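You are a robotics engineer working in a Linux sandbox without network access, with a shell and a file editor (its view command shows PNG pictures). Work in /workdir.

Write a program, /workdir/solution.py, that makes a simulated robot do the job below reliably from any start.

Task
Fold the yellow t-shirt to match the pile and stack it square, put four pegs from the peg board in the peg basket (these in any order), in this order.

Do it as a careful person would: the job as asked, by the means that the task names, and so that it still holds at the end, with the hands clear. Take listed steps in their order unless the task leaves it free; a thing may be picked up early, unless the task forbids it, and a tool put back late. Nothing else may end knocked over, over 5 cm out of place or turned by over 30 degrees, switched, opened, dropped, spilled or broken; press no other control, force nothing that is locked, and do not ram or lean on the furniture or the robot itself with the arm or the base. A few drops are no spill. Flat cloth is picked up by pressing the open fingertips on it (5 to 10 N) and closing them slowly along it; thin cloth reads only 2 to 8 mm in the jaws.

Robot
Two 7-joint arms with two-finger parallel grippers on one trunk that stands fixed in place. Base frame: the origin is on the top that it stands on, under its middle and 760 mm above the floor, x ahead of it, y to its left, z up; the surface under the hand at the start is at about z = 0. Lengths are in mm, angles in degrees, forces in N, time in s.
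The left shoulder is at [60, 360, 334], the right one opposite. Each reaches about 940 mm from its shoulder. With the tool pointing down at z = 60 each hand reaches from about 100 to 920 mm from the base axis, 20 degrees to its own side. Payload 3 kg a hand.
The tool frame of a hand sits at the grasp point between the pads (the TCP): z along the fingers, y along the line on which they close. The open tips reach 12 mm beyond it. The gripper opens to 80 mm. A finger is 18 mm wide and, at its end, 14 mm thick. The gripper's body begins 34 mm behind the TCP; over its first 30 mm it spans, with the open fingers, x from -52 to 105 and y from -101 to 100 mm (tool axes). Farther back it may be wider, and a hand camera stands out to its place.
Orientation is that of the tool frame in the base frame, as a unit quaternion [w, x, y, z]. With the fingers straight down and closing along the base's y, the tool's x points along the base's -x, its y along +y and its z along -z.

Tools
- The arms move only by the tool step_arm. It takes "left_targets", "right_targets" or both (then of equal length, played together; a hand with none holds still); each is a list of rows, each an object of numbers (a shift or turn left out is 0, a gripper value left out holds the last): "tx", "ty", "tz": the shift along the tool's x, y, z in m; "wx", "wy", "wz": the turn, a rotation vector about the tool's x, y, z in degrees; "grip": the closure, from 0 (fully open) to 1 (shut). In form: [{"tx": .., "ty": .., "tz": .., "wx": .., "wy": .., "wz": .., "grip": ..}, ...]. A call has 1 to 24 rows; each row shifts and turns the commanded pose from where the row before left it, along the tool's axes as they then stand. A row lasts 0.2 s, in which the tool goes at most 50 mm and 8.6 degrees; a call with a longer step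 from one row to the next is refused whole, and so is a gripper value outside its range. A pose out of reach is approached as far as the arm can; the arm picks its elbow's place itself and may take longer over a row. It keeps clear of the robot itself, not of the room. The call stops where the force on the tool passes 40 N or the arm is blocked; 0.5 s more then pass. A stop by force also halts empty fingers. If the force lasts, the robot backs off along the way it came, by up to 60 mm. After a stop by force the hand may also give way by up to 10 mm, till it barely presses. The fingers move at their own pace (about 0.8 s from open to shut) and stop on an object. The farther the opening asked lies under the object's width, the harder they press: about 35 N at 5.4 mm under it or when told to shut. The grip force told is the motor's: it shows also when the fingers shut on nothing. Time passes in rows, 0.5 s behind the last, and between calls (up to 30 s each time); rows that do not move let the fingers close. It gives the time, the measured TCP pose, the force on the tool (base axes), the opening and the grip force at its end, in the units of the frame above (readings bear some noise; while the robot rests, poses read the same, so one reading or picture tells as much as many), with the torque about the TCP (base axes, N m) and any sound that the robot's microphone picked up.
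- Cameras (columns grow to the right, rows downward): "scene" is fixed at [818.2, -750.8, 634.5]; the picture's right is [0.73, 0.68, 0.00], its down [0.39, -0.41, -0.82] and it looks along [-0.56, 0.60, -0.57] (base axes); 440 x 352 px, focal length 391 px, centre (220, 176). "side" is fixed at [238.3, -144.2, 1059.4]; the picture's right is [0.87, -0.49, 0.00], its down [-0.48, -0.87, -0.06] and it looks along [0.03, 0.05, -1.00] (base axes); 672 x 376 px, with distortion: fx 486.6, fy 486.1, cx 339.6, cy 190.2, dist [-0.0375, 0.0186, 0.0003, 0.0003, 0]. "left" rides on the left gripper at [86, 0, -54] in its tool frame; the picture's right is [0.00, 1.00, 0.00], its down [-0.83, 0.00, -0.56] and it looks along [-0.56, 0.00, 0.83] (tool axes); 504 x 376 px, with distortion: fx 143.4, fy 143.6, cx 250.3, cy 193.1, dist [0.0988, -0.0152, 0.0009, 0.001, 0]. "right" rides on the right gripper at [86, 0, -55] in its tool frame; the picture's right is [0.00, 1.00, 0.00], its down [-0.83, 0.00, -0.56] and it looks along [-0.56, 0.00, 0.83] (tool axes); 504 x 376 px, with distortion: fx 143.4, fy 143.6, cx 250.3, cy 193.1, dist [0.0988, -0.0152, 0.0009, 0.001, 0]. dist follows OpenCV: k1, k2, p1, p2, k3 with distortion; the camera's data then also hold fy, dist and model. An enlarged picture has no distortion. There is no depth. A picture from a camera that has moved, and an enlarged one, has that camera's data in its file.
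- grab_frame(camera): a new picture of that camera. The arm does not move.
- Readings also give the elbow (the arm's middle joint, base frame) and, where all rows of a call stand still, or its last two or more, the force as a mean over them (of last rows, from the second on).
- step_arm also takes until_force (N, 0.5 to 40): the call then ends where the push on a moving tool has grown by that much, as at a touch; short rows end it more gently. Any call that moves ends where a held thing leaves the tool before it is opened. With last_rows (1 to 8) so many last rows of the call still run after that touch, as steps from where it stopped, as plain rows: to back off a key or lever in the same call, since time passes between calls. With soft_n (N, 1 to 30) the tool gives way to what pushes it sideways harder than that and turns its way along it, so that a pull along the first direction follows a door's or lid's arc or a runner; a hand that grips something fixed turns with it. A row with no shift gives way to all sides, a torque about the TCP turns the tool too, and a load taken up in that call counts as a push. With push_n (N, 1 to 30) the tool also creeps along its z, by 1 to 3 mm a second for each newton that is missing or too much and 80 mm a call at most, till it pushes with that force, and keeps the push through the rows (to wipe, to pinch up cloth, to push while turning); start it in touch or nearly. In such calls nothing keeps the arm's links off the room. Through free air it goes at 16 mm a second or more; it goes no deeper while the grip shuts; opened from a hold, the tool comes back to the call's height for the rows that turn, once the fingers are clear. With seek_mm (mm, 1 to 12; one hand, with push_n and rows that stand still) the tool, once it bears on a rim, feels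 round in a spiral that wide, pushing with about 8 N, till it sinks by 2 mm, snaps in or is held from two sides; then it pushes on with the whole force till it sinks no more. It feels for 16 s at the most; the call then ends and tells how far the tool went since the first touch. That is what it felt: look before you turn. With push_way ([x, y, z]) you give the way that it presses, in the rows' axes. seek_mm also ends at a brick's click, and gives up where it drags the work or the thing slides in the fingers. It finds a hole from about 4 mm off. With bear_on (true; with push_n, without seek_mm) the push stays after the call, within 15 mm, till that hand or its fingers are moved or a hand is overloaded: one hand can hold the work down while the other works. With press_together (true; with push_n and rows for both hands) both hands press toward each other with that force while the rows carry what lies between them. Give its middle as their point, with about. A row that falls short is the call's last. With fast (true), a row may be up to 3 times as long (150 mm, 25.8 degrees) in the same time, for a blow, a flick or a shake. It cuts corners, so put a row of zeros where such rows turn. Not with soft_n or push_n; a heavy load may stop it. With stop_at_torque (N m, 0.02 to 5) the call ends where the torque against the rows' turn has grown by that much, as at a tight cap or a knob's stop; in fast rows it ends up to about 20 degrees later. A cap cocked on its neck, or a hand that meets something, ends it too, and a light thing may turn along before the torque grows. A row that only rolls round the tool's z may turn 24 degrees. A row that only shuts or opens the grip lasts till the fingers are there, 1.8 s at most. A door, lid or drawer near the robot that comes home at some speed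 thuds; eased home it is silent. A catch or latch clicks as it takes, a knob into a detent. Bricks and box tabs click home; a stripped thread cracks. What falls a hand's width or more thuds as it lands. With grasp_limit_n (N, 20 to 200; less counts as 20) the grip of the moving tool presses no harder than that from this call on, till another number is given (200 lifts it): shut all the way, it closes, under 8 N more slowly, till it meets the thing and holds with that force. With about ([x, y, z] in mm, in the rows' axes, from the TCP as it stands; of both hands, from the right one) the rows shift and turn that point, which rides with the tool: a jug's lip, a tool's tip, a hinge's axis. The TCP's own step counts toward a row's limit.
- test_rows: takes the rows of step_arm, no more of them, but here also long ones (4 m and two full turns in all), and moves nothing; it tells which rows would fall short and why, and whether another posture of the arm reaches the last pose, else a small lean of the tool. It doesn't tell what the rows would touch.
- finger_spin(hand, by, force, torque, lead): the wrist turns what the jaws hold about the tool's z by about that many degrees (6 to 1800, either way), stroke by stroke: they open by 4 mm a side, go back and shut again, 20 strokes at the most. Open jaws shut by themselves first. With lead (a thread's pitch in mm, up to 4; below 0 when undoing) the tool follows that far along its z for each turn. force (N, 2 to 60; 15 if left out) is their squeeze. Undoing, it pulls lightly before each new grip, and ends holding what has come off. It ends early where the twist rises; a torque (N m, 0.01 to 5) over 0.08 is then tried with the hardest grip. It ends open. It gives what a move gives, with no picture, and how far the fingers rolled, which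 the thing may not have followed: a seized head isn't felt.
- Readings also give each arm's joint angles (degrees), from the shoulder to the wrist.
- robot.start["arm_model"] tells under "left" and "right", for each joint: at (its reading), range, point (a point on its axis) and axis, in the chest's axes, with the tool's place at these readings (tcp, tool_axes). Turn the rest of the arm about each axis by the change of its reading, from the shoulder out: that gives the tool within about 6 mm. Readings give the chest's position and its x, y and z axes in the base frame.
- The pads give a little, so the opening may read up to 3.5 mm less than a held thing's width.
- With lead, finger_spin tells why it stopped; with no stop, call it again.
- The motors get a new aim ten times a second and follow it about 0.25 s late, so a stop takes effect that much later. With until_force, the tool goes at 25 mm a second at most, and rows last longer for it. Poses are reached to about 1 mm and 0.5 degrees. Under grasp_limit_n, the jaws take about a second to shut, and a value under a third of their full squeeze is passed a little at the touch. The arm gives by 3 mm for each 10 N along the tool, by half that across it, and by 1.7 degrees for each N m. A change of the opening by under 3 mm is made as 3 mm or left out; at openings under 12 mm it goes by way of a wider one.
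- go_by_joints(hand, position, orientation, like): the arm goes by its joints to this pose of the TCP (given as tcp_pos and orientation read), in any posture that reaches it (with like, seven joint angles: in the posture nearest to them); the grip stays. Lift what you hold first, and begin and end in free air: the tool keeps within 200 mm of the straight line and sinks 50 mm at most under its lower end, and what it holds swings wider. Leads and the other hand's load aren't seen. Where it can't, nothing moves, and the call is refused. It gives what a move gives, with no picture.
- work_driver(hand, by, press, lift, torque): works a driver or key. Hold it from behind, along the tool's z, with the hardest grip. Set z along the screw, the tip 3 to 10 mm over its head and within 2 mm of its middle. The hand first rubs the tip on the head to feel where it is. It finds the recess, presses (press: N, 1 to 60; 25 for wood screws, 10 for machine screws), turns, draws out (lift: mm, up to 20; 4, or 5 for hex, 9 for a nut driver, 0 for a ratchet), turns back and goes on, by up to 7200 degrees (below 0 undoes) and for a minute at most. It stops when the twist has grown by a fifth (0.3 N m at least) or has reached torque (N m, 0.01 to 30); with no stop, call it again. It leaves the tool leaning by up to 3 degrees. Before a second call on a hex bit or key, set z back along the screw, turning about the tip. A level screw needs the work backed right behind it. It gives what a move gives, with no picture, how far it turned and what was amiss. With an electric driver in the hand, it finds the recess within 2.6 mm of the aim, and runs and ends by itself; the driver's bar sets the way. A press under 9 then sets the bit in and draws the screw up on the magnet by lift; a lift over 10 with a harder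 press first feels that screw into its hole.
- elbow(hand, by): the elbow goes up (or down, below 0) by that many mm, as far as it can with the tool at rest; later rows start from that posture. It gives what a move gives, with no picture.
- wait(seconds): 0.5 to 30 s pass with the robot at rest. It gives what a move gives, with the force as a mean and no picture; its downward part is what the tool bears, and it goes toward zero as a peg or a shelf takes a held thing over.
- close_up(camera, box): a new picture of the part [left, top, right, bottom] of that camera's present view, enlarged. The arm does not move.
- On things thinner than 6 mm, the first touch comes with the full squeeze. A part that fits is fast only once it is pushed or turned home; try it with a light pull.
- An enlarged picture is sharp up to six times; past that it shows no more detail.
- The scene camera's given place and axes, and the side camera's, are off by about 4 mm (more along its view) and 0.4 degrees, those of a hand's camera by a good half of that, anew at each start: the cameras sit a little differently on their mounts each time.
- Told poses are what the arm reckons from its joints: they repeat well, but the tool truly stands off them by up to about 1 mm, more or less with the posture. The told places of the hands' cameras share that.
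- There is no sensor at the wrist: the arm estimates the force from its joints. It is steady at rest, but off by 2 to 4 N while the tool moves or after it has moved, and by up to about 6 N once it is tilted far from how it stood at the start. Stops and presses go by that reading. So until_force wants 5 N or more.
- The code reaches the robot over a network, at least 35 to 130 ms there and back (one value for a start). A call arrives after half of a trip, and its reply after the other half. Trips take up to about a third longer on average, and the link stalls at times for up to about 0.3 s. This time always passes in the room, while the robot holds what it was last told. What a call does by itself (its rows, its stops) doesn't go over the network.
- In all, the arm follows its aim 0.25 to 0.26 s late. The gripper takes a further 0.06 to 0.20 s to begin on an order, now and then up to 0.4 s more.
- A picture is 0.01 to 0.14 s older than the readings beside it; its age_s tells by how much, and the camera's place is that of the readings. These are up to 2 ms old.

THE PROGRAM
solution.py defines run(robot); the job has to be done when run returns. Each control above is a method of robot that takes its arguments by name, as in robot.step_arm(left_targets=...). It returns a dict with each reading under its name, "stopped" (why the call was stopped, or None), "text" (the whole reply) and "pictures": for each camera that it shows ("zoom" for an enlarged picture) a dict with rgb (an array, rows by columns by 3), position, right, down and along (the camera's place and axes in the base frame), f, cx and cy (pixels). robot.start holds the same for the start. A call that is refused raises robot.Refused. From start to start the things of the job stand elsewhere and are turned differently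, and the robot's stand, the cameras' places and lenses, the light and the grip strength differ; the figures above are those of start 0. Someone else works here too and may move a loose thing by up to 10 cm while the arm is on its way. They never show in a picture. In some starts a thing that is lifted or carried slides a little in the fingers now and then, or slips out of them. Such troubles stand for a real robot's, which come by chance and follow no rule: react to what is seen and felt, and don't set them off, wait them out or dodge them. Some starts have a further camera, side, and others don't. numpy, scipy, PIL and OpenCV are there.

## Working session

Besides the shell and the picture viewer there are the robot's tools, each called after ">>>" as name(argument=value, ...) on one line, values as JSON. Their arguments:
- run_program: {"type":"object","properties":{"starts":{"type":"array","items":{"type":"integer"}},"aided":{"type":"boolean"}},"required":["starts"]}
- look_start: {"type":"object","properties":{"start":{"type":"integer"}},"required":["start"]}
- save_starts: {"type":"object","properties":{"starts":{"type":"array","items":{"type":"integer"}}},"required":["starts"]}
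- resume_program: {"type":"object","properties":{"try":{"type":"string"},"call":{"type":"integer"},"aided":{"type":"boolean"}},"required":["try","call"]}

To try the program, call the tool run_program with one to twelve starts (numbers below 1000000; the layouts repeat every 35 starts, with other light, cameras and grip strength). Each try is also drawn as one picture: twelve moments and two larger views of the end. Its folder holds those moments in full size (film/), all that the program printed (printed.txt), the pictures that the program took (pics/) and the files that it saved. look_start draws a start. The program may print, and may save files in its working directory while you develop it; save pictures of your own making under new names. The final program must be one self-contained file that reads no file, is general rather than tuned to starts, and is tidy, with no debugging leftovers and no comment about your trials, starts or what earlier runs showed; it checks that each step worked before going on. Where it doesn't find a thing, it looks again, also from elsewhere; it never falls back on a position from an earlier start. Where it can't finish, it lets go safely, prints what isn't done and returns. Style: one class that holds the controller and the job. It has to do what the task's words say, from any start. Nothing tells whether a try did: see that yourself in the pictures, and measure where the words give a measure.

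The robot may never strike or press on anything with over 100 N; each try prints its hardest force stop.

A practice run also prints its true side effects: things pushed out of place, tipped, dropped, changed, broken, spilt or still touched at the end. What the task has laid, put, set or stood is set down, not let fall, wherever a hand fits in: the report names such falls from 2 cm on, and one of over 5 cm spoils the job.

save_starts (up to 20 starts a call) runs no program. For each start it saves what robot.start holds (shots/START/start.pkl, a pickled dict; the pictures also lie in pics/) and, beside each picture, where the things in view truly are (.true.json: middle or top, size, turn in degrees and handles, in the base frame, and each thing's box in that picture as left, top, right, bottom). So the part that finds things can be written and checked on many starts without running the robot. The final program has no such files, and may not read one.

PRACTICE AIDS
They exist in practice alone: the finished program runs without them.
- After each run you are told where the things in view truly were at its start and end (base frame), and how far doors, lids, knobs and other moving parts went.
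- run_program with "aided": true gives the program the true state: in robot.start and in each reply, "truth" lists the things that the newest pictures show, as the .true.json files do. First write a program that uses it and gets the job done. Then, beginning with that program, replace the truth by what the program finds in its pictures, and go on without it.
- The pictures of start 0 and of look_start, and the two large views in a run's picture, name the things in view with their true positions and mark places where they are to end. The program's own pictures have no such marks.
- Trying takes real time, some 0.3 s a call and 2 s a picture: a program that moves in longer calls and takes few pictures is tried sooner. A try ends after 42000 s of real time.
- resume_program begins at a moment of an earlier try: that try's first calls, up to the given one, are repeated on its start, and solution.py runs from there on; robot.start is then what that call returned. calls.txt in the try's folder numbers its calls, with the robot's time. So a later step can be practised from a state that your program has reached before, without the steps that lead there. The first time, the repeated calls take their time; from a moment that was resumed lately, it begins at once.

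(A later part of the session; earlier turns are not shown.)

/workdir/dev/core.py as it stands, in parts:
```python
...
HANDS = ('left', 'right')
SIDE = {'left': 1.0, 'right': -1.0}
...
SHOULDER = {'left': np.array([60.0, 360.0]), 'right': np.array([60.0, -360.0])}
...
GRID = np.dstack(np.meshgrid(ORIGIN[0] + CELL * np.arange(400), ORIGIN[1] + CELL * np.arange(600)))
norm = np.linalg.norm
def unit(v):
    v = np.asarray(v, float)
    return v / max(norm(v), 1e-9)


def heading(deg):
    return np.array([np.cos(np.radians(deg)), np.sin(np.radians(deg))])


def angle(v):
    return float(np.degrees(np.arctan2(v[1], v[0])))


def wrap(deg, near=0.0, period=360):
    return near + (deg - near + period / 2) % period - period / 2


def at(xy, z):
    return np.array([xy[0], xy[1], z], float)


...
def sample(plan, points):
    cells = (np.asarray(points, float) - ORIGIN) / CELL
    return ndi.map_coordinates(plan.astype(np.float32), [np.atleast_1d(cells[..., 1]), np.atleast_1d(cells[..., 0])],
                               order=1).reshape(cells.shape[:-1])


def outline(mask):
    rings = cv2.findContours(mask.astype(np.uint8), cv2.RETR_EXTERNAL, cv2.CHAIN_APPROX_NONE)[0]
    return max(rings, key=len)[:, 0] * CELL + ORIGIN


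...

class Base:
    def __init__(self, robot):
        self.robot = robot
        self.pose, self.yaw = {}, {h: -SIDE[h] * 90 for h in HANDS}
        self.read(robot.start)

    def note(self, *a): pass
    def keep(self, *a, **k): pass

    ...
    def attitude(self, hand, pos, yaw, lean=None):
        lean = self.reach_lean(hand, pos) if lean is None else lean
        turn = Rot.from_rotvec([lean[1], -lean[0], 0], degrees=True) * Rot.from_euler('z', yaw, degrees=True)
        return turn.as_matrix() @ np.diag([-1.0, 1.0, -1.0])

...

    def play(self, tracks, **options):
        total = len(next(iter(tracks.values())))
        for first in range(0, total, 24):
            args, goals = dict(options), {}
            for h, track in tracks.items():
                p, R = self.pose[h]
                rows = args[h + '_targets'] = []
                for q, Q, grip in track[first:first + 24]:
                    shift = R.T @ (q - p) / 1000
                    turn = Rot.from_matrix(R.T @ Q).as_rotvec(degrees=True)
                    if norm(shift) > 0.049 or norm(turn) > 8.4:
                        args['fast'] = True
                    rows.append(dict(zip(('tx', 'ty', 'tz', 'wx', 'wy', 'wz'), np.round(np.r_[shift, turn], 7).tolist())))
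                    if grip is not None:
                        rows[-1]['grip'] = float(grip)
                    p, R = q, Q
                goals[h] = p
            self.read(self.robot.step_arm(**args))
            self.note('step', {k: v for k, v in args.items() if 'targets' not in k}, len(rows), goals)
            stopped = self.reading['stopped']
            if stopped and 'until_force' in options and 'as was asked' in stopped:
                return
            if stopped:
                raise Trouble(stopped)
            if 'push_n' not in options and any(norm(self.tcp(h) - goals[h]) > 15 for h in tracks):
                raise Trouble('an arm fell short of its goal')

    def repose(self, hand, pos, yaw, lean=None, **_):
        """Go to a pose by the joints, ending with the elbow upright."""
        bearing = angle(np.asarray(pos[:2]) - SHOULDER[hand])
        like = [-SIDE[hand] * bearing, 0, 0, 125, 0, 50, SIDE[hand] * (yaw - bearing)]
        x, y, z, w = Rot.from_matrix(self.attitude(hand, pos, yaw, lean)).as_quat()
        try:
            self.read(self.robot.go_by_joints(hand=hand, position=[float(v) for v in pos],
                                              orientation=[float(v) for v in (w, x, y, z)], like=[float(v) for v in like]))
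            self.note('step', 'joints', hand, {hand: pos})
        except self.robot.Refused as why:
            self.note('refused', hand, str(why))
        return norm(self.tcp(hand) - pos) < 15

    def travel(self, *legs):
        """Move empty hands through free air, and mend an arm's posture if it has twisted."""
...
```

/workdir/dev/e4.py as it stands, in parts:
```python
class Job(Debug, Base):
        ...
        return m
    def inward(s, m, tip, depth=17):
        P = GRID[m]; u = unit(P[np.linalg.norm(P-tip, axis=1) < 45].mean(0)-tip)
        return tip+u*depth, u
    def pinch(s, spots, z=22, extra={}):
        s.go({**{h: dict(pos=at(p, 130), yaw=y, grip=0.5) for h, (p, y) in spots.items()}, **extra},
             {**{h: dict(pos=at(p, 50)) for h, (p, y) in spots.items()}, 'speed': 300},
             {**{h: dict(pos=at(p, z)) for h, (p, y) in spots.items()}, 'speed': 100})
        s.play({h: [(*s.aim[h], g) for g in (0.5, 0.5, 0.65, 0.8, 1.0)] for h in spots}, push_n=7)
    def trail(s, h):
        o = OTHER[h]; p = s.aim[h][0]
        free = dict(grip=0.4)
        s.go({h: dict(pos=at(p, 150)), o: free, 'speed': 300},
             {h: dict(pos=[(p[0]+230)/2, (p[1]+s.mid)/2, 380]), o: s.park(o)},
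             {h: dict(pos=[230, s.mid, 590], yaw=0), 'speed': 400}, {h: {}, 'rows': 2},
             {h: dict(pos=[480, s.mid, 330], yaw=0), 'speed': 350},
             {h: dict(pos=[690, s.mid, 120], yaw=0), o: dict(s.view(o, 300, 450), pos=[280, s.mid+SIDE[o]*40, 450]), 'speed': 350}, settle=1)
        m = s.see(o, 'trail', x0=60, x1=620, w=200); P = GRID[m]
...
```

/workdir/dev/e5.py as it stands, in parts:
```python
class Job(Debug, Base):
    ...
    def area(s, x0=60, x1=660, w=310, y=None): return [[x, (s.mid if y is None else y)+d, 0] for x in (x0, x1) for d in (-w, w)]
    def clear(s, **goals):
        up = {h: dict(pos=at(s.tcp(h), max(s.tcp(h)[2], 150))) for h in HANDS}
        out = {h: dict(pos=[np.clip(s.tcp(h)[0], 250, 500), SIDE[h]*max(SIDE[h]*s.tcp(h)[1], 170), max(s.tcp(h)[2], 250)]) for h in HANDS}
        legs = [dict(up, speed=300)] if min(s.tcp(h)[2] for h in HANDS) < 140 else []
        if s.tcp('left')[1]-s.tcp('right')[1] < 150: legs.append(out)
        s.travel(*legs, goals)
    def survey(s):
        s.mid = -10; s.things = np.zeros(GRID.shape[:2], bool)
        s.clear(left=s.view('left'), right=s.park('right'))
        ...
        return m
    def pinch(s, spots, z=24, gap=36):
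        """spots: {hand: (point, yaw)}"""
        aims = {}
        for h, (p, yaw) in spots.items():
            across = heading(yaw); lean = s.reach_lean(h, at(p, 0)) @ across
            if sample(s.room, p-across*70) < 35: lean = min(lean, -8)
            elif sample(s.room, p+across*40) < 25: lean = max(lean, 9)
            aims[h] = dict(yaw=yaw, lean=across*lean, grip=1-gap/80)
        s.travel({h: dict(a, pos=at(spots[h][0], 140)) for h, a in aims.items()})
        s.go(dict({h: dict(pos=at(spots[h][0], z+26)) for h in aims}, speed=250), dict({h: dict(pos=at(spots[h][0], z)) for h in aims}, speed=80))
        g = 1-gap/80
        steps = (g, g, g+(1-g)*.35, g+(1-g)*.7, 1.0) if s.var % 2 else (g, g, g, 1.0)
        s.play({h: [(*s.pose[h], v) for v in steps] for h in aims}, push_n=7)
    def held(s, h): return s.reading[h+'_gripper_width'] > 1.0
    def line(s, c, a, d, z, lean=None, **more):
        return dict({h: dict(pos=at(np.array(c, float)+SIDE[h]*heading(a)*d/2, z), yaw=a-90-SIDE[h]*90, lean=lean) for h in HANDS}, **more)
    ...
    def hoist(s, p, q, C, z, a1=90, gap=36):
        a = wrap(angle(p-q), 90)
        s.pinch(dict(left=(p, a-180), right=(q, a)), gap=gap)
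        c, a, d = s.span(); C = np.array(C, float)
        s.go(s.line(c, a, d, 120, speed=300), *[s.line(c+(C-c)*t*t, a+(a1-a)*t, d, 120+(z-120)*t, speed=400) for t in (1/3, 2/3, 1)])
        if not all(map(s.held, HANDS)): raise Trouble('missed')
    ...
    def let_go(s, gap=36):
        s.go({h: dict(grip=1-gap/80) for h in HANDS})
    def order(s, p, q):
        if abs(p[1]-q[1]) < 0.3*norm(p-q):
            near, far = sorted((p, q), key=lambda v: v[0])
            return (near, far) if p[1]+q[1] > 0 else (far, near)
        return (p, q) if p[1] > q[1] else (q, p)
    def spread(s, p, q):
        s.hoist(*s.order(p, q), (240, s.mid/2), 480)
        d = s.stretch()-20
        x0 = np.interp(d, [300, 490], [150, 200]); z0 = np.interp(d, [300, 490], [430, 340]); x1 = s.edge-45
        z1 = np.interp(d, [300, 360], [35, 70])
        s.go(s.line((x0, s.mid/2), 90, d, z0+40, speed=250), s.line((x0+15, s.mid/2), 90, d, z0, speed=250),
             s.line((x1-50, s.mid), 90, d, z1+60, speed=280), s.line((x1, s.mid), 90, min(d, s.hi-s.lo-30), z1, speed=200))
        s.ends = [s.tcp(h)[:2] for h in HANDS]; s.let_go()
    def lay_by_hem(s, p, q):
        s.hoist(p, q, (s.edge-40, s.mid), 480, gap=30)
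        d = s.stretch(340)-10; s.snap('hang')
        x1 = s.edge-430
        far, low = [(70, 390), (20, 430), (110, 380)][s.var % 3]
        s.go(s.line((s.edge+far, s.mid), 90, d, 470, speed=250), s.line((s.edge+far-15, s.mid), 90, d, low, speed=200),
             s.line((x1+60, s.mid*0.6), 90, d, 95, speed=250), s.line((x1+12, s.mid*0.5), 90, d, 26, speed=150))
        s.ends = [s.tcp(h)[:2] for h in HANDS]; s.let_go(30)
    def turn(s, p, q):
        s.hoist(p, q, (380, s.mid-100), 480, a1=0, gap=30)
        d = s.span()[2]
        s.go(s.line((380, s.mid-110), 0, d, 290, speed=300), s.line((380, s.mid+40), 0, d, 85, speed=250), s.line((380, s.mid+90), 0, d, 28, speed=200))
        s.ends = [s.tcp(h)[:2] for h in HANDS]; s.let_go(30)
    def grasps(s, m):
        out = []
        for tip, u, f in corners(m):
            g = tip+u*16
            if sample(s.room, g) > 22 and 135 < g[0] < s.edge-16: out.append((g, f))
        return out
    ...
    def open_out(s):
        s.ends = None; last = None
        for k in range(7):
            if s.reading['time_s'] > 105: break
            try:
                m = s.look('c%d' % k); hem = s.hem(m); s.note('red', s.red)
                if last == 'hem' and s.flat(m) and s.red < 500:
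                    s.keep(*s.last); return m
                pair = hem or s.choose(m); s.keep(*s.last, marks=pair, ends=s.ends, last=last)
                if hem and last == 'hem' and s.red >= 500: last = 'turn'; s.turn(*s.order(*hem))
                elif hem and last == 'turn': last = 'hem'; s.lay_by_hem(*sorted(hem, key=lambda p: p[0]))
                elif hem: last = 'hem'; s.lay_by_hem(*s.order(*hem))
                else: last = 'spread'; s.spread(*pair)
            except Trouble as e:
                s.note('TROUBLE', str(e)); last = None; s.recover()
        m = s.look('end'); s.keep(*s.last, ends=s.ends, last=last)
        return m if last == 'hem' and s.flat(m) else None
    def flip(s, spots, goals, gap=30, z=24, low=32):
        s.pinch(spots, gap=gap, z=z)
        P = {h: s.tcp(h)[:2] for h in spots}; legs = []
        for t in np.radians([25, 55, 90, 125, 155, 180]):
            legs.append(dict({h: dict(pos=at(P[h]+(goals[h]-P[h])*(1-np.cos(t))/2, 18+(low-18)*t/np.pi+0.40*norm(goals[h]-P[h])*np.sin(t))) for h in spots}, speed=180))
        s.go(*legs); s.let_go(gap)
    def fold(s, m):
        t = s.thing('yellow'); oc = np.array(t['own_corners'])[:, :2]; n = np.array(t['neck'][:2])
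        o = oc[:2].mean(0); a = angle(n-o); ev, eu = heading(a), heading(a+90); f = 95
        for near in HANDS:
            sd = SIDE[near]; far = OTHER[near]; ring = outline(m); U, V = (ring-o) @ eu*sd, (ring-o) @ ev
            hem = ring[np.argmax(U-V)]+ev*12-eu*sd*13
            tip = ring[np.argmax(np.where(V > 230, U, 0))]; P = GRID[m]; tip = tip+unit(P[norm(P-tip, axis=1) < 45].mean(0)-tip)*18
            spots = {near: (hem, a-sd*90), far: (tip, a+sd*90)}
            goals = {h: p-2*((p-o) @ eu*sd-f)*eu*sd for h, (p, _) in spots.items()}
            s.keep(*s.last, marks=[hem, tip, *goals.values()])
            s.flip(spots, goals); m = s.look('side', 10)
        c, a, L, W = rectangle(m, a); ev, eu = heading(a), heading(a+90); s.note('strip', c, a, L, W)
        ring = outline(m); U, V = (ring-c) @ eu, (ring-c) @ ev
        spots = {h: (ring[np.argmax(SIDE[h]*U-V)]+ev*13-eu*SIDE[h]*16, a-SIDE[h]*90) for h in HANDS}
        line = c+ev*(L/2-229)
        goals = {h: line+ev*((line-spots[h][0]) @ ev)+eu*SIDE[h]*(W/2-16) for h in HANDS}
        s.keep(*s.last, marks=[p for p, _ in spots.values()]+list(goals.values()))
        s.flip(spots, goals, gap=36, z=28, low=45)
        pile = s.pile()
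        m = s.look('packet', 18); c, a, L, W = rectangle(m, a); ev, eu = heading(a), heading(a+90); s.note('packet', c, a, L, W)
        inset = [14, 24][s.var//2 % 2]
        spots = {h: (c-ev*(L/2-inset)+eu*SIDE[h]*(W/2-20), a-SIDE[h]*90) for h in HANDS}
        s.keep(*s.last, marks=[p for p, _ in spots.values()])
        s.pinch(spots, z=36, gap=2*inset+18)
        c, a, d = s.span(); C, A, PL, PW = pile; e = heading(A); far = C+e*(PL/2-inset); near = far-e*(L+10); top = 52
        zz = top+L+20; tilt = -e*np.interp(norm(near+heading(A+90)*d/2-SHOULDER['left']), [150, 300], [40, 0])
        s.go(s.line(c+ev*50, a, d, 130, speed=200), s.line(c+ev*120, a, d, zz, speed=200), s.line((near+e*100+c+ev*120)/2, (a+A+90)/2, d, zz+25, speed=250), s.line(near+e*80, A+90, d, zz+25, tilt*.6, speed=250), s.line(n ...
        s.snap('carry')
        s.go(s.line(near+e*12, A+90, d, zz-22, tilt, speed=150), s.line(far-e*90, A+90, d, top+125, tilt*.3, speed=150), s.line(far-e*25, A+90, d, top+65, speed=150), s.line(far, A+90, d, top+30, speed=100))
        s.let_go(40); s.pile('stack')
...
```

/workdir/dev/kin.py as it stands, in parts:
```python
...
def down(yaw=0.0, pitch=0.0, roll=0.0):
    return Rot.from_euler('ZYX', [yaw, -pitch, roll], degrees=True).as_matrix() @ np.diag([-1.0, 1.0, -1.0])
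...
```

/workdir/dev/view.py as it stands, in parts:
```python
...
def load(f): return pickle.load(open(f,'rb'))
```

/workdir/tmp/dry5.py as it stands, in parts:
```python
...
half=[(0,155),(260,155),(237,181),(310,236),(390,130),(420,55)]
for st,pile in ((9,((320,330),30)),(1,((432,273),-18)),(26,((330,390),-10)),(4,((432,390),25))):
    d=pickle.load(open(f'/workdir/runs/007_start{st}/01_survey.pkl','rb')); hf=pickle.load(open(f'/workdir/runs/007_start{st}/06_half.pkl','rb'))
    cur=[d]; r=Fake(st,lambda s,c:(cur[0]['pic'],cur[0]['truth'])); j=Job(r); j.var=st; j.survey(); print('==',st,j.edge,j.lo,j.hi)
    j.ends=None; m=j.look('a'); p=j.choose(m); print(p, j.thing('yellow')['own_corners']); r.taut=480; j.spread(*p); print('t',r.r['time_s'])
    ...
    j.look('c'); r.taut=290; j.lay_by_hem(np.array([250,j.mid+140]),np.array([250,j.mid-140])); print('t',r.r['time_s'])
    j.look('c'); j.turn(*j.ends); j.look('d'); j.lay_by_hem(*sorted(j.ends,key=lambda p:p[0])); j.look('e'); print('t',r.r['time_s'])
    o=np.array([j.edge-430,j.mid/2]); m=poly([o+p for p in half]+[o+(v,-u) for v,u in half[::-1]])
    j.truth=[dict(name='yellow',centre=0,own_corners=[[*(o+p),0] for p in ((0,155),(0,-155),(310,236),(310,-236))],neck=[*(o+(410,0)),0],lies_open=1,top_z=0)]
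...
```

View /workdir/tmp/o.jpg

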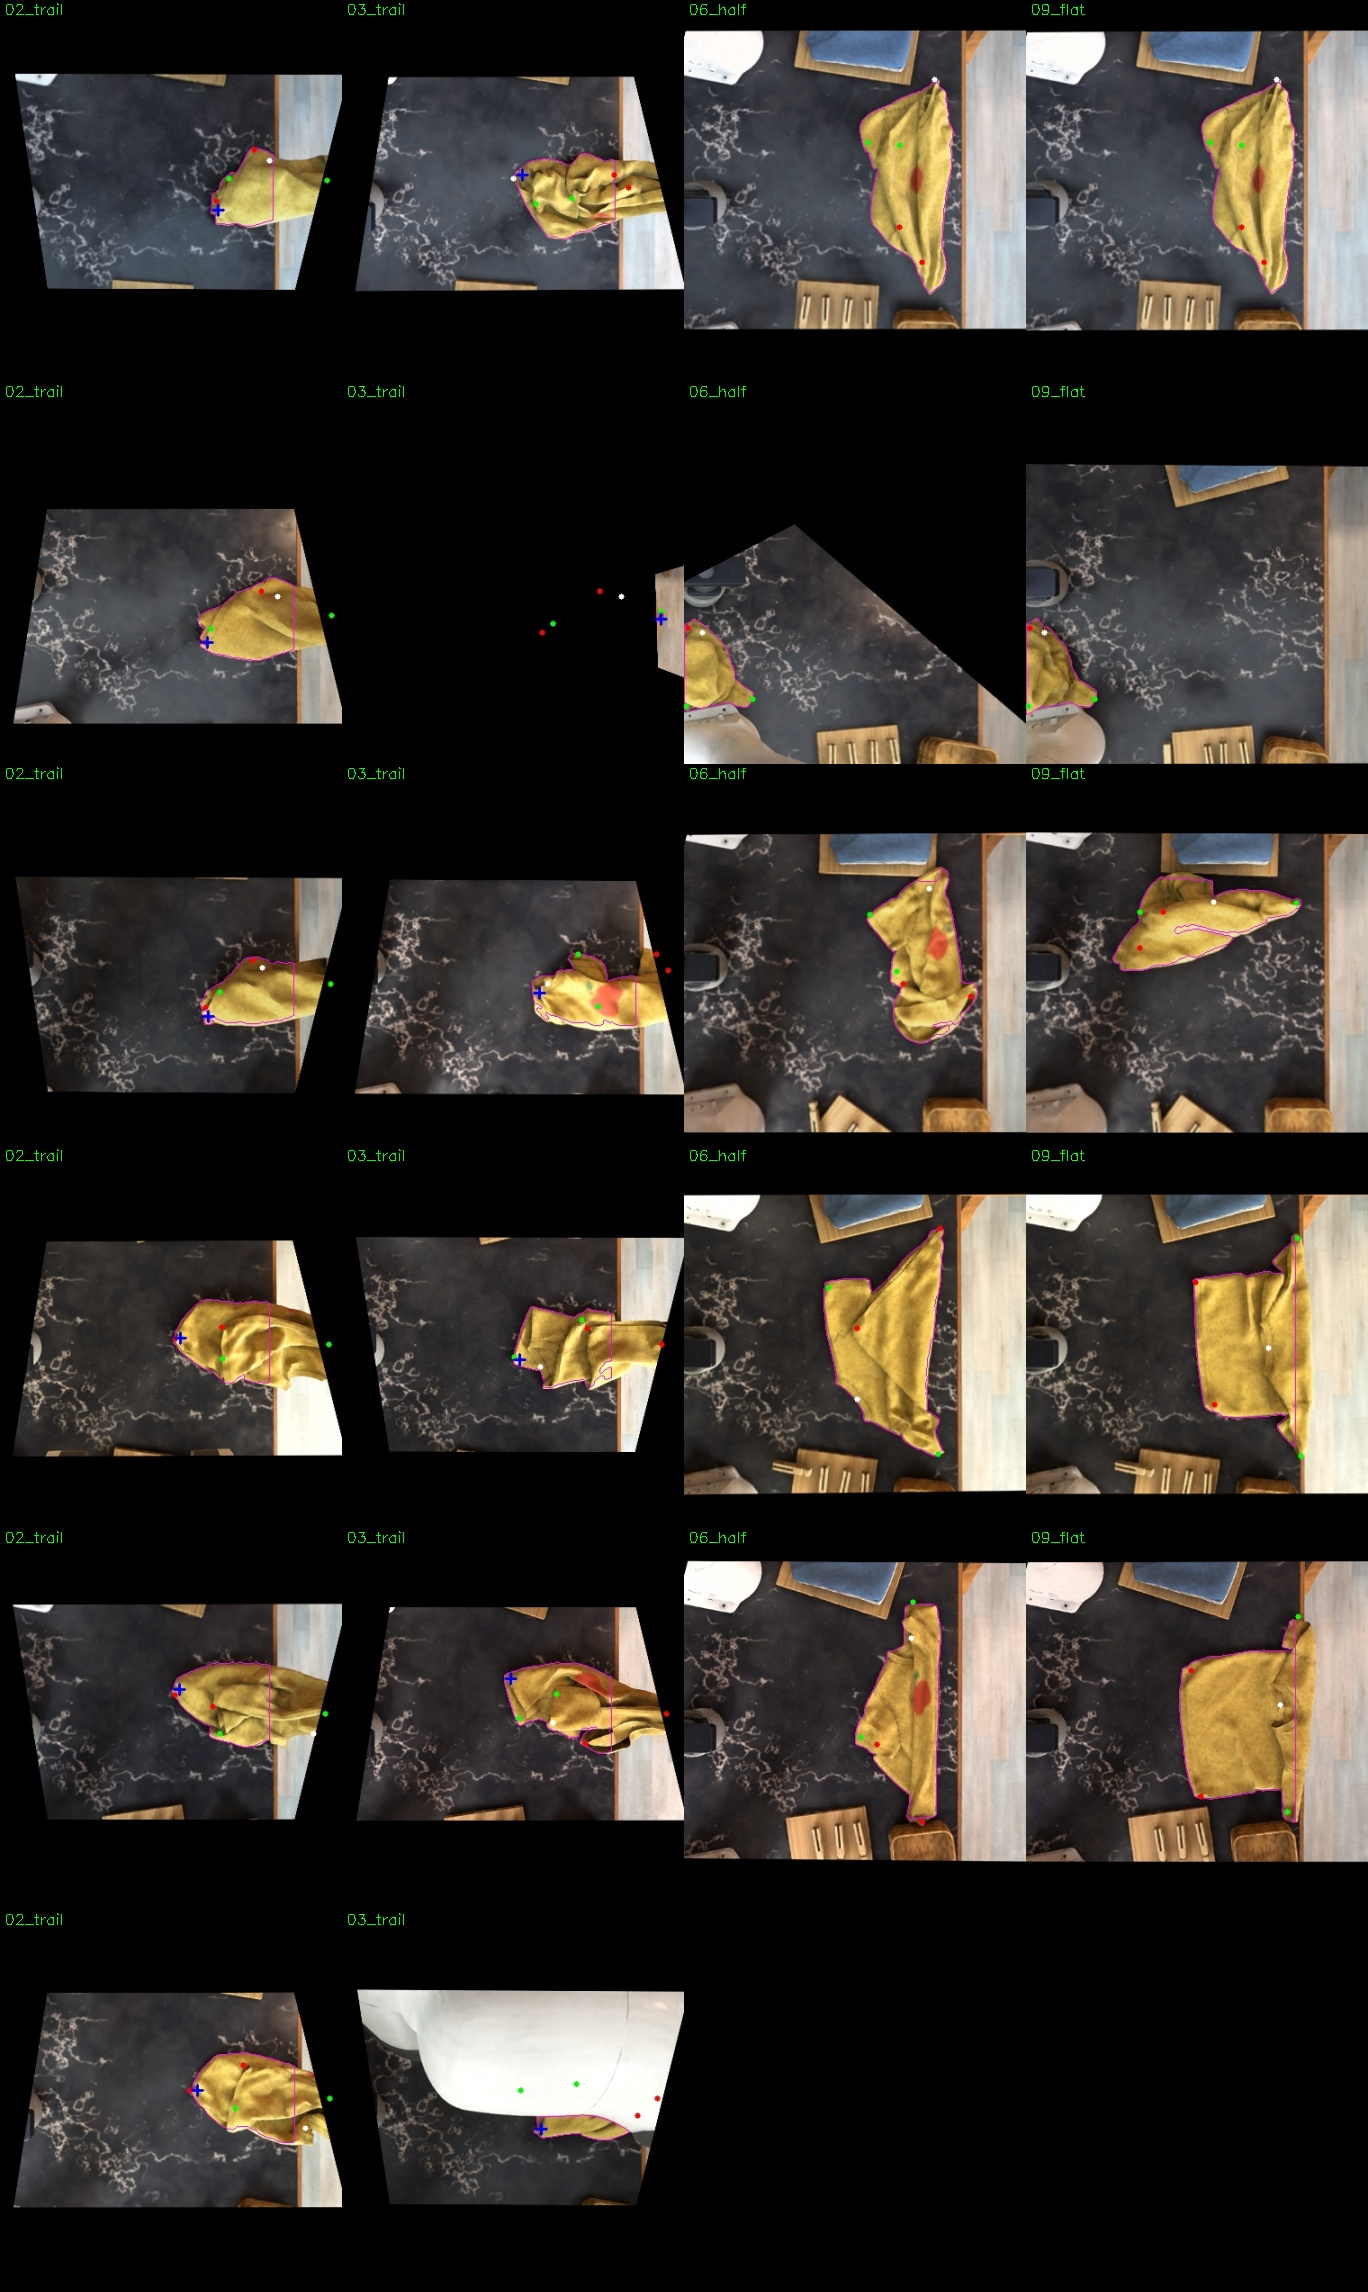

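```bash
cd /workdir; which gcc g++ cc clang; python -c "import numba" ; python - <<'E'
import sys; sys.path.insert(0,'dev'); import kin, numpy as np
np.set_printoptions(suppress=True,precision=1,linewidth=160)
M=kin.M['left']; print(M['range'])
p,R,pts,ax=kin.fk('left',np.zeros(7)); print(p,R); print(pts); print(ax)
for j4 in (0,20,40,140,150,156,160,170):
    p,R,pts,ax=kin.fk('left',[0,0,0,j4,0,0,0]); print(j4,np.linalg.norm(pts[5]-pts[1]),np.linalg.norm(p-pts[5]))
for z in (15,50,95,150,230,330,430):
    print('z',z,end=': ')
    for pitch in (0,-10,-20,-30):
        u=np.array([.4,.917]); q=None
        for r in range(400,60,-5):
            q,e=kin.ik('right',np.r_[np.array([60,-360])+u*r,z],kin.down(66.4,pitch),q,margin=2)
            if e>1.5: break
        print(pitch,r+5,q[[1,3,5]].round(),end=' | ')
    print()
E
```

```text
[[-164.0, 164.0], [-99.0, 99.0], [-164.0, 164.0], [6.0, 174.0], [-164.0, 164.0], [-33.0, 179.0], [-209.0, 119.0]]
[ -28.   360.  1241.1] [[ 1.  0.  0.]
 [-0.  1.  0.]
 [-0. -0.  1.]]
[[  60.   360.   334. ]
 [  60.   360.   334. ]
 [  59.9  360.   650.1]
 [ 142.5  360.   650. ]
 [  60.   360.1 1034.1]
 [  60.   360.1 1034.1]
 [ -28.1  360.  1141.1]]
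[[ 0.  0. -1.]
 [ 0.  1.  0.]
 [-0. -0. -1.]
 [ 0.  1.  0.]
 [-0. -0. -1.]
 [ 0.  1.  0.]
 [-0. -0. -1.]]
0 700.0837359320492 224.94617254682018
20 718.1878637061816 224.94617254682035
40 714.6576832163527 224.9461725468201
140 399.5885974461842 224.9461725468203
150 346.8034157852564 224.9461725468202
156 314.0287177130832 224.9461725468203
160 291.8036603822631 224.9461725468203
170 235.30522711284516 224.94617254682026
z 15: 0 130 [-18. 172.  10.] | -10 190 [-23. 172.  21.] | -20 165 [ 55. 172.  63.] | -30 125 [ 70. 172.  85.] | 
z 50: 0 240 [-18. 172.  16.] | -10 220 [-61. 172.  65.] | -20 185 [ 82. 172.  92.] | -30 145 [ 96. 172. 113.] | 
z 95: 0 265 [-68. 172.  68.] | -10 230 [-94. 172.  99.] | -20 190 [-97. 172. 109.] | -30 150 [-97. 172. 115.] | 
z 150: 0 270 [-97. 172.  98.] | -10 230 [-97. 172. 104.] | -20 190 [-97. 172. 110.] | -30 150 [-97. 172. 116.] | 
z 230: 0 245 [-97. 172. 101.] | -10 200 [-97. 172. 107.] | -20 160 [-97. 172. 113.] | -30 125 [-97. 172. 119.] | 
z 330: 0 150 [-97. 172. 105.] | -10 95 [-97. 172. 114.] | -20 70 [-94. 171. 120.] | -30 70 [-84. 169. 121.] | 
z 430: 0 70 [-97. 157. 119.] | -10 70 [-90. 155. 123.] | -20 70 [-84. 154. 126.] | -30 70 [-77. 153. 129.] | which: no gcc in (/usr/local/sbin:/usr/local/bin:/usr/sbin:/usr/bin:/sbin:/bin)
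which: no g++ in (/usr/local/sbin:/usr/local/bin:/usr/sbin:/usr/bin:/sbin:/bin)
which: no cc in (/usr/local/sbin:/usr/local/bin:/usr/sbin:/usr/bin:/sbin:/bin)
which: no clang in (/usr/local/sbin:/usr/local/bin:/usr/sbin:/usr/bin:/sbin:/bin)
Traceback (most recent call last):
  File "<string>", line 1, in <module>
    import numba
ModuleNotFoundError: No module named 'numba'
```

```bash
cd /workdir; python - <<'E'
import json,glob,numpy as np,pickle
h=lambda a:np.array([np.cos(np.radians(a)),np.sin(np.radians(a))])
rows=[]
for s in range(35):
    T={}
    for f in glob.glob(f'shots/{s}/pics/*.true.json'):
        d=json.load(open(f)); d=d if isinstance(d,list) else d.get('things',d)
        for t in d:
            if 'centre' in t: T[t['name']]=t
    p=[t for n,t in T.items() if n.startswith('folded blue')][0]; C=np.array(p['centre'][:2]); A=p['yaw']-90; e,n=h(A),h(A+90)
    far=C+e*98; near=C-e*124
    b=[t for n_,t in T.items() if 'basket' in n_][0]
    rows.append((s,*C,A,np.linalg.norm(far-n*75-[60,-360]),np.linalg.norm(near+n*75-[60,360]),np.linalg.norm(near-n*75-[60,360]),*b['centre'][:2]))
for r in sorted(rows,key=lambda r:r[4]): print(*['%5.0f'%v for v in r])
print(T.keys())
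E
```

```text
Traceback (most recent call last):
  File "<stdin>", line 10, in <module>
IndexError: list index out of range
```

View /workdir/start0/pics/000_scene.png

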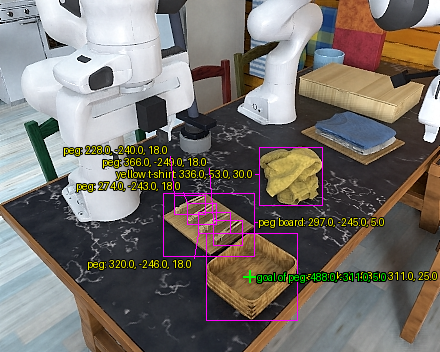

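```bash
cd /workdir; python - <<'E'
import json,glob,numpy as np,pickle
h=lambda a:np.array([np.cos(np.radians(a)),np.sin(np.radians(a))])
rows=[]
for s in range(35):
    T={}
    for f in glob.glob(f'shots/{s}/pics/*.true.json'):
        d=json.load(open(f)); d=d if isinstance(d,list) else d.get('things',d)
        for t in d:
            if 'centre' in t: T[t['name']]=t
    p=[t for n,t in T.items() if n.startswith('folded blue')]
    if not p: print(s,list(T)); continue
    p=p[0]; C=np.array(p['centre'][:2]); A=p['yaw']-90; e,n=h(A),h(A+90)
    far=C+e*98; near=C-e*124
    b=([t for n_,t in T.items() if 'basket' in n_]+[dict(centre=[0,0])])[0]
    y=([t for n_,t in T.items() if 'yellow' in n_]+[dict(centre=[0,0])])[0]
    rows.append((s,*C,A,np.linalg.norm(far-n*75-[60,-360]),np.linalg.norm(near+n*75-[60,360]),np.linalg.norm(near-n*75-[60,360]),*b['centre'][:2],*y['centre'][:2]))
for r in sorted(rows,key=lambda r:r[4]): print(*['%5.0f'%v for v in r])
print(T.keys())
E
```

```text
0 ['yellow t-shirt', 'peg', 'peg basket', 'peg board']
1 ['yellow t-shirt', 'peg', 'peg board', 'peg basket']
2 ['yellow t-shirt', 'peg', 'peg board', 'peg basket']
3 ['yellow t-shirt', 'peg', 'peg basket', 'peg board']
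5 ['yellow t-shirt', 'peg', 'peg basket', 'peg board']
7 ['yellow t-shirt', 'peg', 'peg basket', 'peg board']
8 ['yellow t-shirt', 'peg', 'peg board', 'peg basket']
9 ['yellow t-shirt', 'peg', 'peg basket', 'peg board']
10 ['yellow t-shirt', 'peg', 'peg board', 'peg basket']
11 ['yellow t-shirt', 'peg', 'peg board', 'peg basket']
12 ['yellow t-shirt', 'peg', 'peg board', 'peg basket']
13 ['yellow t-shirt', 'peg', 'peg basket', 'peg board']
15 ['yellow t-shirt', 'peg', 'peg basket', 'peg board']
16 ['yellow t-shirt', 'peg', 'peg basket', 'peg board']
17 ['yellow t-shirt', 'peg', 'peg board', 'peg basket']
18 ['yellow t-shirt', 'peg', 'peg basket', 'peg board']
19 ['yellow t-shirt', 'peg', 'peg board', 'peg basket']
21 ['yellow t-shirt', 'peg', 'peg basket', 'peg board']
22 ['yellow t-shirt', 'peg', 'peg basket', 'peg board']
23 ['yellow t-shirt', 'peg', 'peg board', 'peg basket']
24 ['yellow t-shirt', 'peg', 'peg basket', 'peg board']
26 ['yellow t-shirt', 'peg', 'peg basket', 'peg board']
28 ['yellow t-shirt', 'peg', 'peg basket', 'peg board']
31 ['yellow t-shirt', 'peg', 'peg basket', 'peg board']
32 ['yellow t-shirt', 'peg', 'peg basket', 'peg board']
33 ['yellow t-shirt', 'peg', 'peg board', 'peg basket']
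34 ['yellow t-shirt', 'peg', 'peg board', 'peg basket']
   27   387   281    -7   693   213   239   541  -413   386   -47
   14   401   284    -6   706   226   251   534  -418   378   -75
   29   401   309    -8   721   232   234   543  -423   378   -75
   20   427   318    -9   742   261   252   547  -356   376   -44
   25   390   309     6   745   199   255   538  -414   368   -72
   30   428   273    30   788   238   367   537  -424   368   -72
    4   370   366    14   798   178   229   490  -370   326     6
    6   432   319    18   803   231   316   535  -385   378   -75
dict_keys(['yellow t-shirt', 'peg', 'peg board', 'peg basket'])
```

```bash
cd /workdir; python - <<'E'
s=open('dev/core.py').read()
a=s.index('class Base:'); b=s.index('    def play(self')
s=s[:a]+'''def attitude(yaw, lean):
    """Tool axes for fingers that point down, turned by yaw and leaning toward the level vector lean (degrees)."""
    turn = Rot.from_rotvec([lean[1], -lean[0], 0], degrees=True) * Rot.from_euler('z', yaw, degrees=True)
    return turn.as_matrix() @ np.diag([-1.0, 1.0, -1.0])


def reachable(hand, pos, lean=(0, 0), way=None):
    """The lean nearest to the given one that keeps the wrist neither too near to its shoulder nor too far."""
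    out = np.asarray(pos, float) - at(SHOULDER[hand], 334)
    way = unit(out[:2]) if way is None else way
    best = None
    for k in sorted(range(-40, 41), key=abs):
        tried = np.asarray(lean, float) + k * way
        fingers = attitude(0, tried)[:, 2]
        flange = out - 207 * fingers
        level = at(flange, 0)
        span = norm(flange - 88 * unit(level - fingers * (level @ fingers)))
        miss = max(238 - span, span - 690, 0)
        if miss == 0:
            return tried
        if best is None or miss < best[0]:
            best = miss, tried
    return best[1]


class Base:
    def __init__(self, robot):
        self.robot = robot
        self.pose, self.yaw, self.lean = {}, {}, {}
        self.read(robot.start)

    def note(self, *a): pass
    def keep(self, *a, **k): pass

    def read(self, reply):
        self.reading = reply
        for h in HANDS:
            w, x, y, z = reply[h + '_orientation']
            R = Rot.from_quat([x, y, z, w]).as_matrix()
            self.pose[h] = (np.array(reply[h + '_tcp_pos'], float), R)
            self.lean[h] = unit(R[:2, 2]) * np.degrees(np.arccos(np.clip(-R[2, 2], -1, 1)))
            level = R[:, 1] @ attitude(0, self.lean[h])
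            self.yaw[h] = wrap(angle([level[1], level[0]]), -SIDE[h] * 90)

    def tcp(self, hand):
        return self.pose[hand][0]

    def go(self, *legs, **options):
        """Each leg: {hand: dict(pos, yaw, lean, grip), 'speed': mm/s, 'rows': least}."""
        hands = [h for h in HANDS if any(h in leg for leg in legs)]
        tracks = {h: [] for h in hands}
        now = {h: np.r_[self.tcp(h), self.yaw[h], self.lean[h]] for h in hands}
        for leg in legs:
            goals, n = dict(now), leg.get('rows', 1)
            for h in hands:
                goal = leg.get(h, {})
                if 'pos' in goal:
                    goals[h] = np.r_[goal['pos'], goal.get('yaw', now[h][3]), reachable(h, goal['pos'], goal.get('lean', (0, 0)))]
                step = goals[h] - now[h]
                n = max(n, norm(step[:3]) / (0.2 * leg.get('speed', 450)), norm(step[3:]) / 17)
            n = int(np.ceil(n))
            for h in hands:
                for k in range(1, n + 1):
                    row = now[h] + (goals[h] - now[h]) * k / n
                    lean = reachable(h, row[:3], row[4:]) if norm(goals[h] - now[h]) > 0 else row[4:]
                    tracks[h].append((row[:3], attitude(row[3], lean), leg.get(h, {}).get('grip')))
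            now = goals
        self.play(tracks, **options)

'''+s[b:]
s=s.replace('''lean=None, **_):''','''lean=(0, 0), **_):''').replace("bearing, 0, 0, 125, 0, 50,","bearing, 15, 0, 125, 0, 50,").replace("self.attitude(hand, pos, yaw, lean)","attitude(yaw, reachable(hand, pos, lean))")
open('dev/core.py','w').write(s)
E
python - <<'E'
import sys; sys.path.insert(0,'/workdir/dev')
from core import *
import time
class R: pass
for yaw,lean in ((-70,(10,-20)),(-200,(0,0)),(20,(-30,5))):
    x,y,z,w=Rot.from_matrix(attitude(yaw,lean)).as_quat(); r=R(); r.start={h+k:v for h in HANDS for k,v in (('_orientation',[w,x,y,z]),('_tcp_pos',[0,0,0]))}
    b=Base(r); print(b.yaw,b.lean)
t=time.time()
for p in ((183,140,15),(183,140,95),(183,79,24),(250,140,140),(196,405,290),(340,-20,560),(700,-150,470),(600,-300,80)): print(p,reachable('left',p).round())
print(time.time()-t)
E
```

```text
{'left': -70.0, 'right': -70.0} {'left': array([ 10., -20.]), 'right': array([ 10., -20.])}
{'left': -200.0, 'right': 160.0} {'left': array([ 0., -0.]), 'right': array([ 0., -0.])}
{'left': 20.0, 'right': 20.0} {'left': array([-30.,   5.]), 'right': array([-30.,   5.])}
(183, 140, 15) [-7. 13.]
(183, 140, 95) [-10.  17.]
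(183, 79, 24) [0. 0.]
(250, 140, 140) [-7.  8.]
(196, 405, 290) [-26.  -8.]
(340, -20, 560) [0. 0.]
(700, -150, 470) [ 25. -20.]
(600, -300, 80) [ 17. -21.]
0.009051799774169922
```

```bash
cd /workdir; python - <<'E'
s=open('dev/e5.py').read()
def rep(a,b):
    global s
    assert a in s,a
    s=s.replace(a,b)
def method(name,body):
    global s
    a=s.index('    def '+name+'('); import re
    m=re.search(r'\n(    def |def )',s[a+5:]); b=a+5+m.start()+1
    s=s[:a]+body.strip('\n')+'\n'+s[b:]
method('park','''
    def park(s, h): return dict(pos=[400, SIDE[h]*400, 340], yaw=-SIDE[h]*80, grip=0.5)
    def above(s, h, p, z=140):
        dy = abs(p[1]-SHOULDER[h][1]); return [np.clip(60+np.sqrt(max(335**2-dy**2, 0)), p[0], p[0]+80), p[1], z]
''')
method('clear','''
    def clear(s, **goals):
        low = [h for h in HANDS if s.tcp(h)[2] < 140]; legs = []
        if low: legs = [dict({h: dict(pos=s.tcp(h)+[0, 0, 35], lean=s.lean[h]) for h in low}, speed=200), {h: dict(pos=s.above(h, s.tcp(h), 180)) for h in low}]
        if s.tcp('left')[1]-s.tcp('right')[1] < 140 or s.tcp('right')[1] > 0:
            legs.append({h: dict(pos=[np.clip(s.tcp(h)[0], 290, 500), SIDE[h]*max(SIDE[h]*s.tcp(h)[1], 170), max(s.tcp(h)[2], 280)]) for h in HANDS})
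        s.travel(*legs, goals)
''')
method('pinch','''
    def pinch(s, spots, z=24, gap=36):
        """spots: {hand: (point, yaw)}"""
        aims = {}; g = 1-gap/80
        for h, (p, yaw) in spots.items():
            across = heading(yaw); lean = 0
            if sample(s.room, p-across*70) < 35: lean = -8
            elif sample(s.room, p+across*40) < 25: lean = 9
            aims[h] = reachable(h, at(p, z), across*lean, across)
        s.travel({h: dict(pos=s.above(h, p), yaw=yaw, lean=aims[h], grip=g) for h, (p, yaw) in spots.items()})
        s.go(dict({h: dict(pos=at(spots[h][0], z+26), lean=aims[h]) for h in aims}, speed=250), dict({h: dict(pos=at(spots[h][0], z), lean=aims[h]) for h in aims}, speed=80))
        steps = (g, g, g+(1-g)*.35, g+(1-g)*.7, 1.0) if s.var % 2 else (g, g, g, 1.0)
        s.play({h: [(*s.pose[h], v) for v in steps] for h in aims}, push_n=7)
''')
rep("z, lean=None, **more","z, lean=(0, 0), **more")
rep("s.go(s.line(c, a, d, 120, speed=300),","c = np.array([max(c[0], min(c[0]+60, 240)), c[1]])\n        s.go(s.line(c, a, d, 120, speed=300),")
rep("x1 = s.edge-430","x1 = max(s.edge-430, 165); b = 90+s.mid/7")
rep("s.line((x1+60, s.mid*0.6), 90, d, 95, speed=250), s.line((x1+12, s.mid*0.5), 90, d, 26, speed=150))","s.line((x1+65, s.mid*0.35), b, d, 85, speed=250), s.line((x1+12, s.mid*0.25), b, d, 26, speed=150))")
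method('turn','''
    def turn(s, p, q):
        a = 0 if wrap(angle(p-q), 90) < 90 else 180; sd = 1 if a == 0 else -1
        s.hoist(p, q, (390, s.mid-sd*60), 480, a1=a, gap=30)
        d = s.span()[2]
        s.go(s.line((390, s.mid-sd*110), a, d, 330, speed=300), s.line((390, s.mid+sd*40), a, d, 105, speed=250), s.line((390, s.mid+sd*100), a, d, 28, speed=200))
        s.ends = [s.tcp(h)[:2] for h in HANDS]; s.let_go(30)
''')
method('choose','''
    def inward(s, m, tip, depth=17):
        P = GRID[m]; return tip+unit(P[norm(P-tip, axis=1) < 42].mean(0)-tip)*depth
    def choose(s, m):
        ring = outline(m); ring = ring[(sample(s.room, ring) > 10) & (ring[:, 0] > 140)]
        if s.ends is None:
            far = norm(ring-GRID[m].mean(0), axis=1); a = ring[far.argmax()]
            b = ring[np.argmax(far*(norm(ring-a, axis=1) > 195))]
            return s.inward(m, a), s.inward(m, b)
        G = s.grasps(m)
        ends = [min(G, key=lambda g: norm(g[0]-e)+150*g[1])[0] for e in s.ends]
        n = heading(angle(s.ends[0]-s.ends[1])+90)
        tip = max(G, key=lambda g: abs((g[0]-s.ends[0]) @ n)-150*g[1])[0]
        ends.sort(key=lambda e: norm(e-s.ends[s.fresh]))
        return tip, ends[0] if norm(ends[0]-tip) > 160 else ends[1]
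''')
rep("        s.hoist(*s.order(p, q), (240, s.mid/2), 480)\n","        pair = s.order(p, q); s.fresh = int(pair[1] is p)\n        s.hoist(*pair, (240, s.mid/2), 480)\n")
rep("""                if hem and last == 'hem' and s.red >= 500: last = 'turn'; s.turn(*s.order(*hem))
                elif hem and last == 'turn': last = 'hem'; s.lay_by_hem(*sorted(hem, key=lambda p: p[0]))
                elif hem: last = 'hem'; s.lay_by_hem(*s.order(*hem))
""","""                if hem:
                    p, q = hem
                    if last == 'turn': swap = norm(p-s.ends[0]) < norm(q-s.ends[0])
                    else: swap = ((GRID[m].mean(0)-p) @ heading(angle(p-q)-90) < 0) != (s.red >= 500)
                    if swap: p, q = q, p
                    if abs(wrap(angle(p-q)-90)) < 108: last = 'hem'; s.lay_by_hem(p, q)
                    else: last = 'turn'; s.turn(q, p)
""")
rep("spots = {near: (hem, a-sd*90), far: (tip, a+sd*90)}","spots = {near: (hem, a-sd*90), far: (tip, a+sd*90)} if s.swapfold else {far: (hem, a+sd*90), near: (tip, a-sd*90)}")
rep("    def flip(","    swapfold = False\n    def flip(")
rep("near = far-e*(L+10)","near = far-e*(L-inset+12)")
rep("s.reading['time_s'] > 105","s.reading['time_s'] > 125")
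open('dev/e5.py','w').write(s)
t=open('tmp/dry5.py').read()
t=t.replace("j.lay_by_hem(*sorted(j.ends,key=lambda p:p[0]))","j.lay_by_hem(*j.ends[::-1])").replace("j.edge-430,j.mid/2","max(j.edge-430,165),j.mid/4").replace("((9,((320,330),30)),(1,((432,273),-18)),(26,((330,390),-10)),(4,((432,390),25)))","((9,((325,330),10)),(1,((432,273),-18)),(26,((350,390),-10)),(4,((420,370),25)))").replace("j.var=st;","j.var=st; j.swapfold=int(sys.argv[1]);")
open('tmp/dry5.py','w').write(t)
E
cat dev/core.py dev/dbg.py dev/e5.py > solution.py; python tmp/dry5.py 0 2>&1 | cut -c1-200; echo; python tmp/dry5.py 1 2>&1 | grep -E "==|flip"| cut -c1-200
```

```text
== 9 572.0 -170.0 244.0
(array([298.05422053, 131.49050892]), array([417.53349267,  -1.77458448])) [[312.0, -13.0, 1.0], [309.0, 39.0, 1.0], [308.0, 137.0, 1.0], [387.0, -16.0, 1.0]]
t 24.550000000000004
(array([354.00087989, -22.25562382]), array([508.98644028, 264.39390236]))
t 65.95000000000002
CLOSE turn>hoist>pinch 25 arms L3 R3 [array([244., 149., 140.]), array([ 270., -130.,  140.])]
CLOSE turn>hoist>pinch 5 arms L3 R3 [array([164., 149.,  50.]), array([ 190., -130.,   50.])]
CLOSE turn>hoist>pinch 24 arms L3 R3 [array([164., 149.,  24.]), array([ 190., -130.,   24.])]
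t 105.15000000000002
t 169.05
== 1 626.0 -310.0 184.0
(array([ 448.94035117, -135.08937772]), array([327.9886267 ,  25.11671348])) [[439.0, -65.0, 2.0], [384.0, -71.0, 1.0], [332.0, 29.0, 1.0], [428.0, -148.0, 1.0]]
t 23.950000000000006
t 43.650000000000006
t 82.45
t 146.54999999999998
== 26 624.0 -192.0 250.0
(array([398.30449308, -51.15692096]), array([284.0217238 ,  80.31630698])) [[392.0, 93.0, 1.0], [395.0, 41.0, 1.0], [396.0, -57.0, 1.0], [317.0, 96.0, 1.0]]
t 24.55
(array([401.15571118, 112.87121665]), array([ 455.21599376, -190.58941351]))
t 66.15
t 105.35000000000001
CLOSE fold 23 arms L0 R4 [array([241., 485., 309.]), array([215., 338., 309.])]
CLOSE fold 22 arms L0 R4 [array([247., 484., 293.]), array([221., 337., 293.])]
t 168.44999999999993
== 4 572.0 -240.0 252.0
(array([ 346.88860104, -109.02323976]), array([229.89752036,  27.9776378 ])) [[342.0, 43.0, 1.0], [345.0, -9.0, 1.0], [346.0, -107.0, 1.0], [267.0, 46.0, 1.0]]
t 23.950000000000003
(array([284.42799089, 133.92304399]), array([ 515.97753938, -225.52802008]))
t 61.95000000000001
CLOSE turn>hoist>pinch 22 arms L3 R3 [array([255., 145., 140.]), array([ 259., -142.,  140.])]
CLOSE turn>hoist>pinch -1 arms L3 R3 [array([175., 145.,  50.]), array([ 179., -142.,   50.])]
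CLOSE turn>hoist>pinch 22 arms L3 R3 [array([175., 145.,  24.]), array([ 179., -142.,   24.])]
t 100.35
t 163.44999999999996

== 9 572.0 -170.0 244.0
CLOSE fold>flip>pinch -12 arms L4 R4 [array([277., 120., 245.]), array([455.,  71., 190.])]
CLOSE fold>flip>pinch 20 arms L3 R2 [array([229., 151., 110.]), array([474., 228., 110.])]
CLOSE fold>flip>pinch -19 arms L4 R4 [array([ 451., -169.,  210.]), array([ 280., -177.,  173.])]
CLOSE fold>flip>pinch 17 arms L2 R3 [array([ 473., -208.,  110.]), array([ 229., -133.,  110.])]
== 1 626.0 -310.0 184.0
CLOSE fold>flip>pinch -11 arms L4 R4 [array([301.,  77., 245.]), array([478.,  52., 190.])]
CLOSE fold>flip>pinch 22 arms L3 R2 [array([261., 127., 110.]), array([503., 202., 110.])]
CLOSE fold>flip>pinch -24 arms L4 R3 [array([ 449., -180.,  280.]), array([ 325., -238.,  207.])]
CLOSE fold>flip>pinch 3 arms L2 R3 [array([ 504., -234.,  110.]), array([ 261., -157.,  110.])]
== 26 624.0 -192.0 250.0
CLOSE fold>flip>pinch -11 arms L4 R4 [array([300., 116., 245.]), array([476.,  70., 190.])]
CLOSE fold>flip>pinch 12 arms L3 R2 [array([259., 149., 110.]), array([502., 226., 110.])]
CLOSE fold>flip>pinch -21 arms L4 R4 [array([ 475., -172.,  210.]), array([ 305., -179.,  173.])]
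CLOSE fold>flip>pinch 14 arms L2 R3 [array([ 502., -210.,  110.]), array([ 259., -135.,  110.])]
== 4 572.0 -240.0 252.0
CLOSE fold>flip>pinch -12 arms L4 R4 [array([277., 106., 245.]), array([455.,  65., 190.])]
CLOSE fold>flip>pinch 19 arms L3 R2 [array([229., 143., 110.]), array([474., 220., 110.])]
CLOSE fold>flip>pinch -25 arms L4 R3 [array([ 429., -145.,  280.]), array([ 304., -227.,  207.])]
CLOSE fold>flip>pinch 15 arms L2 R3 [array([ 473., -216.,  110.]), array([ 229., -141.,  110.])]
```

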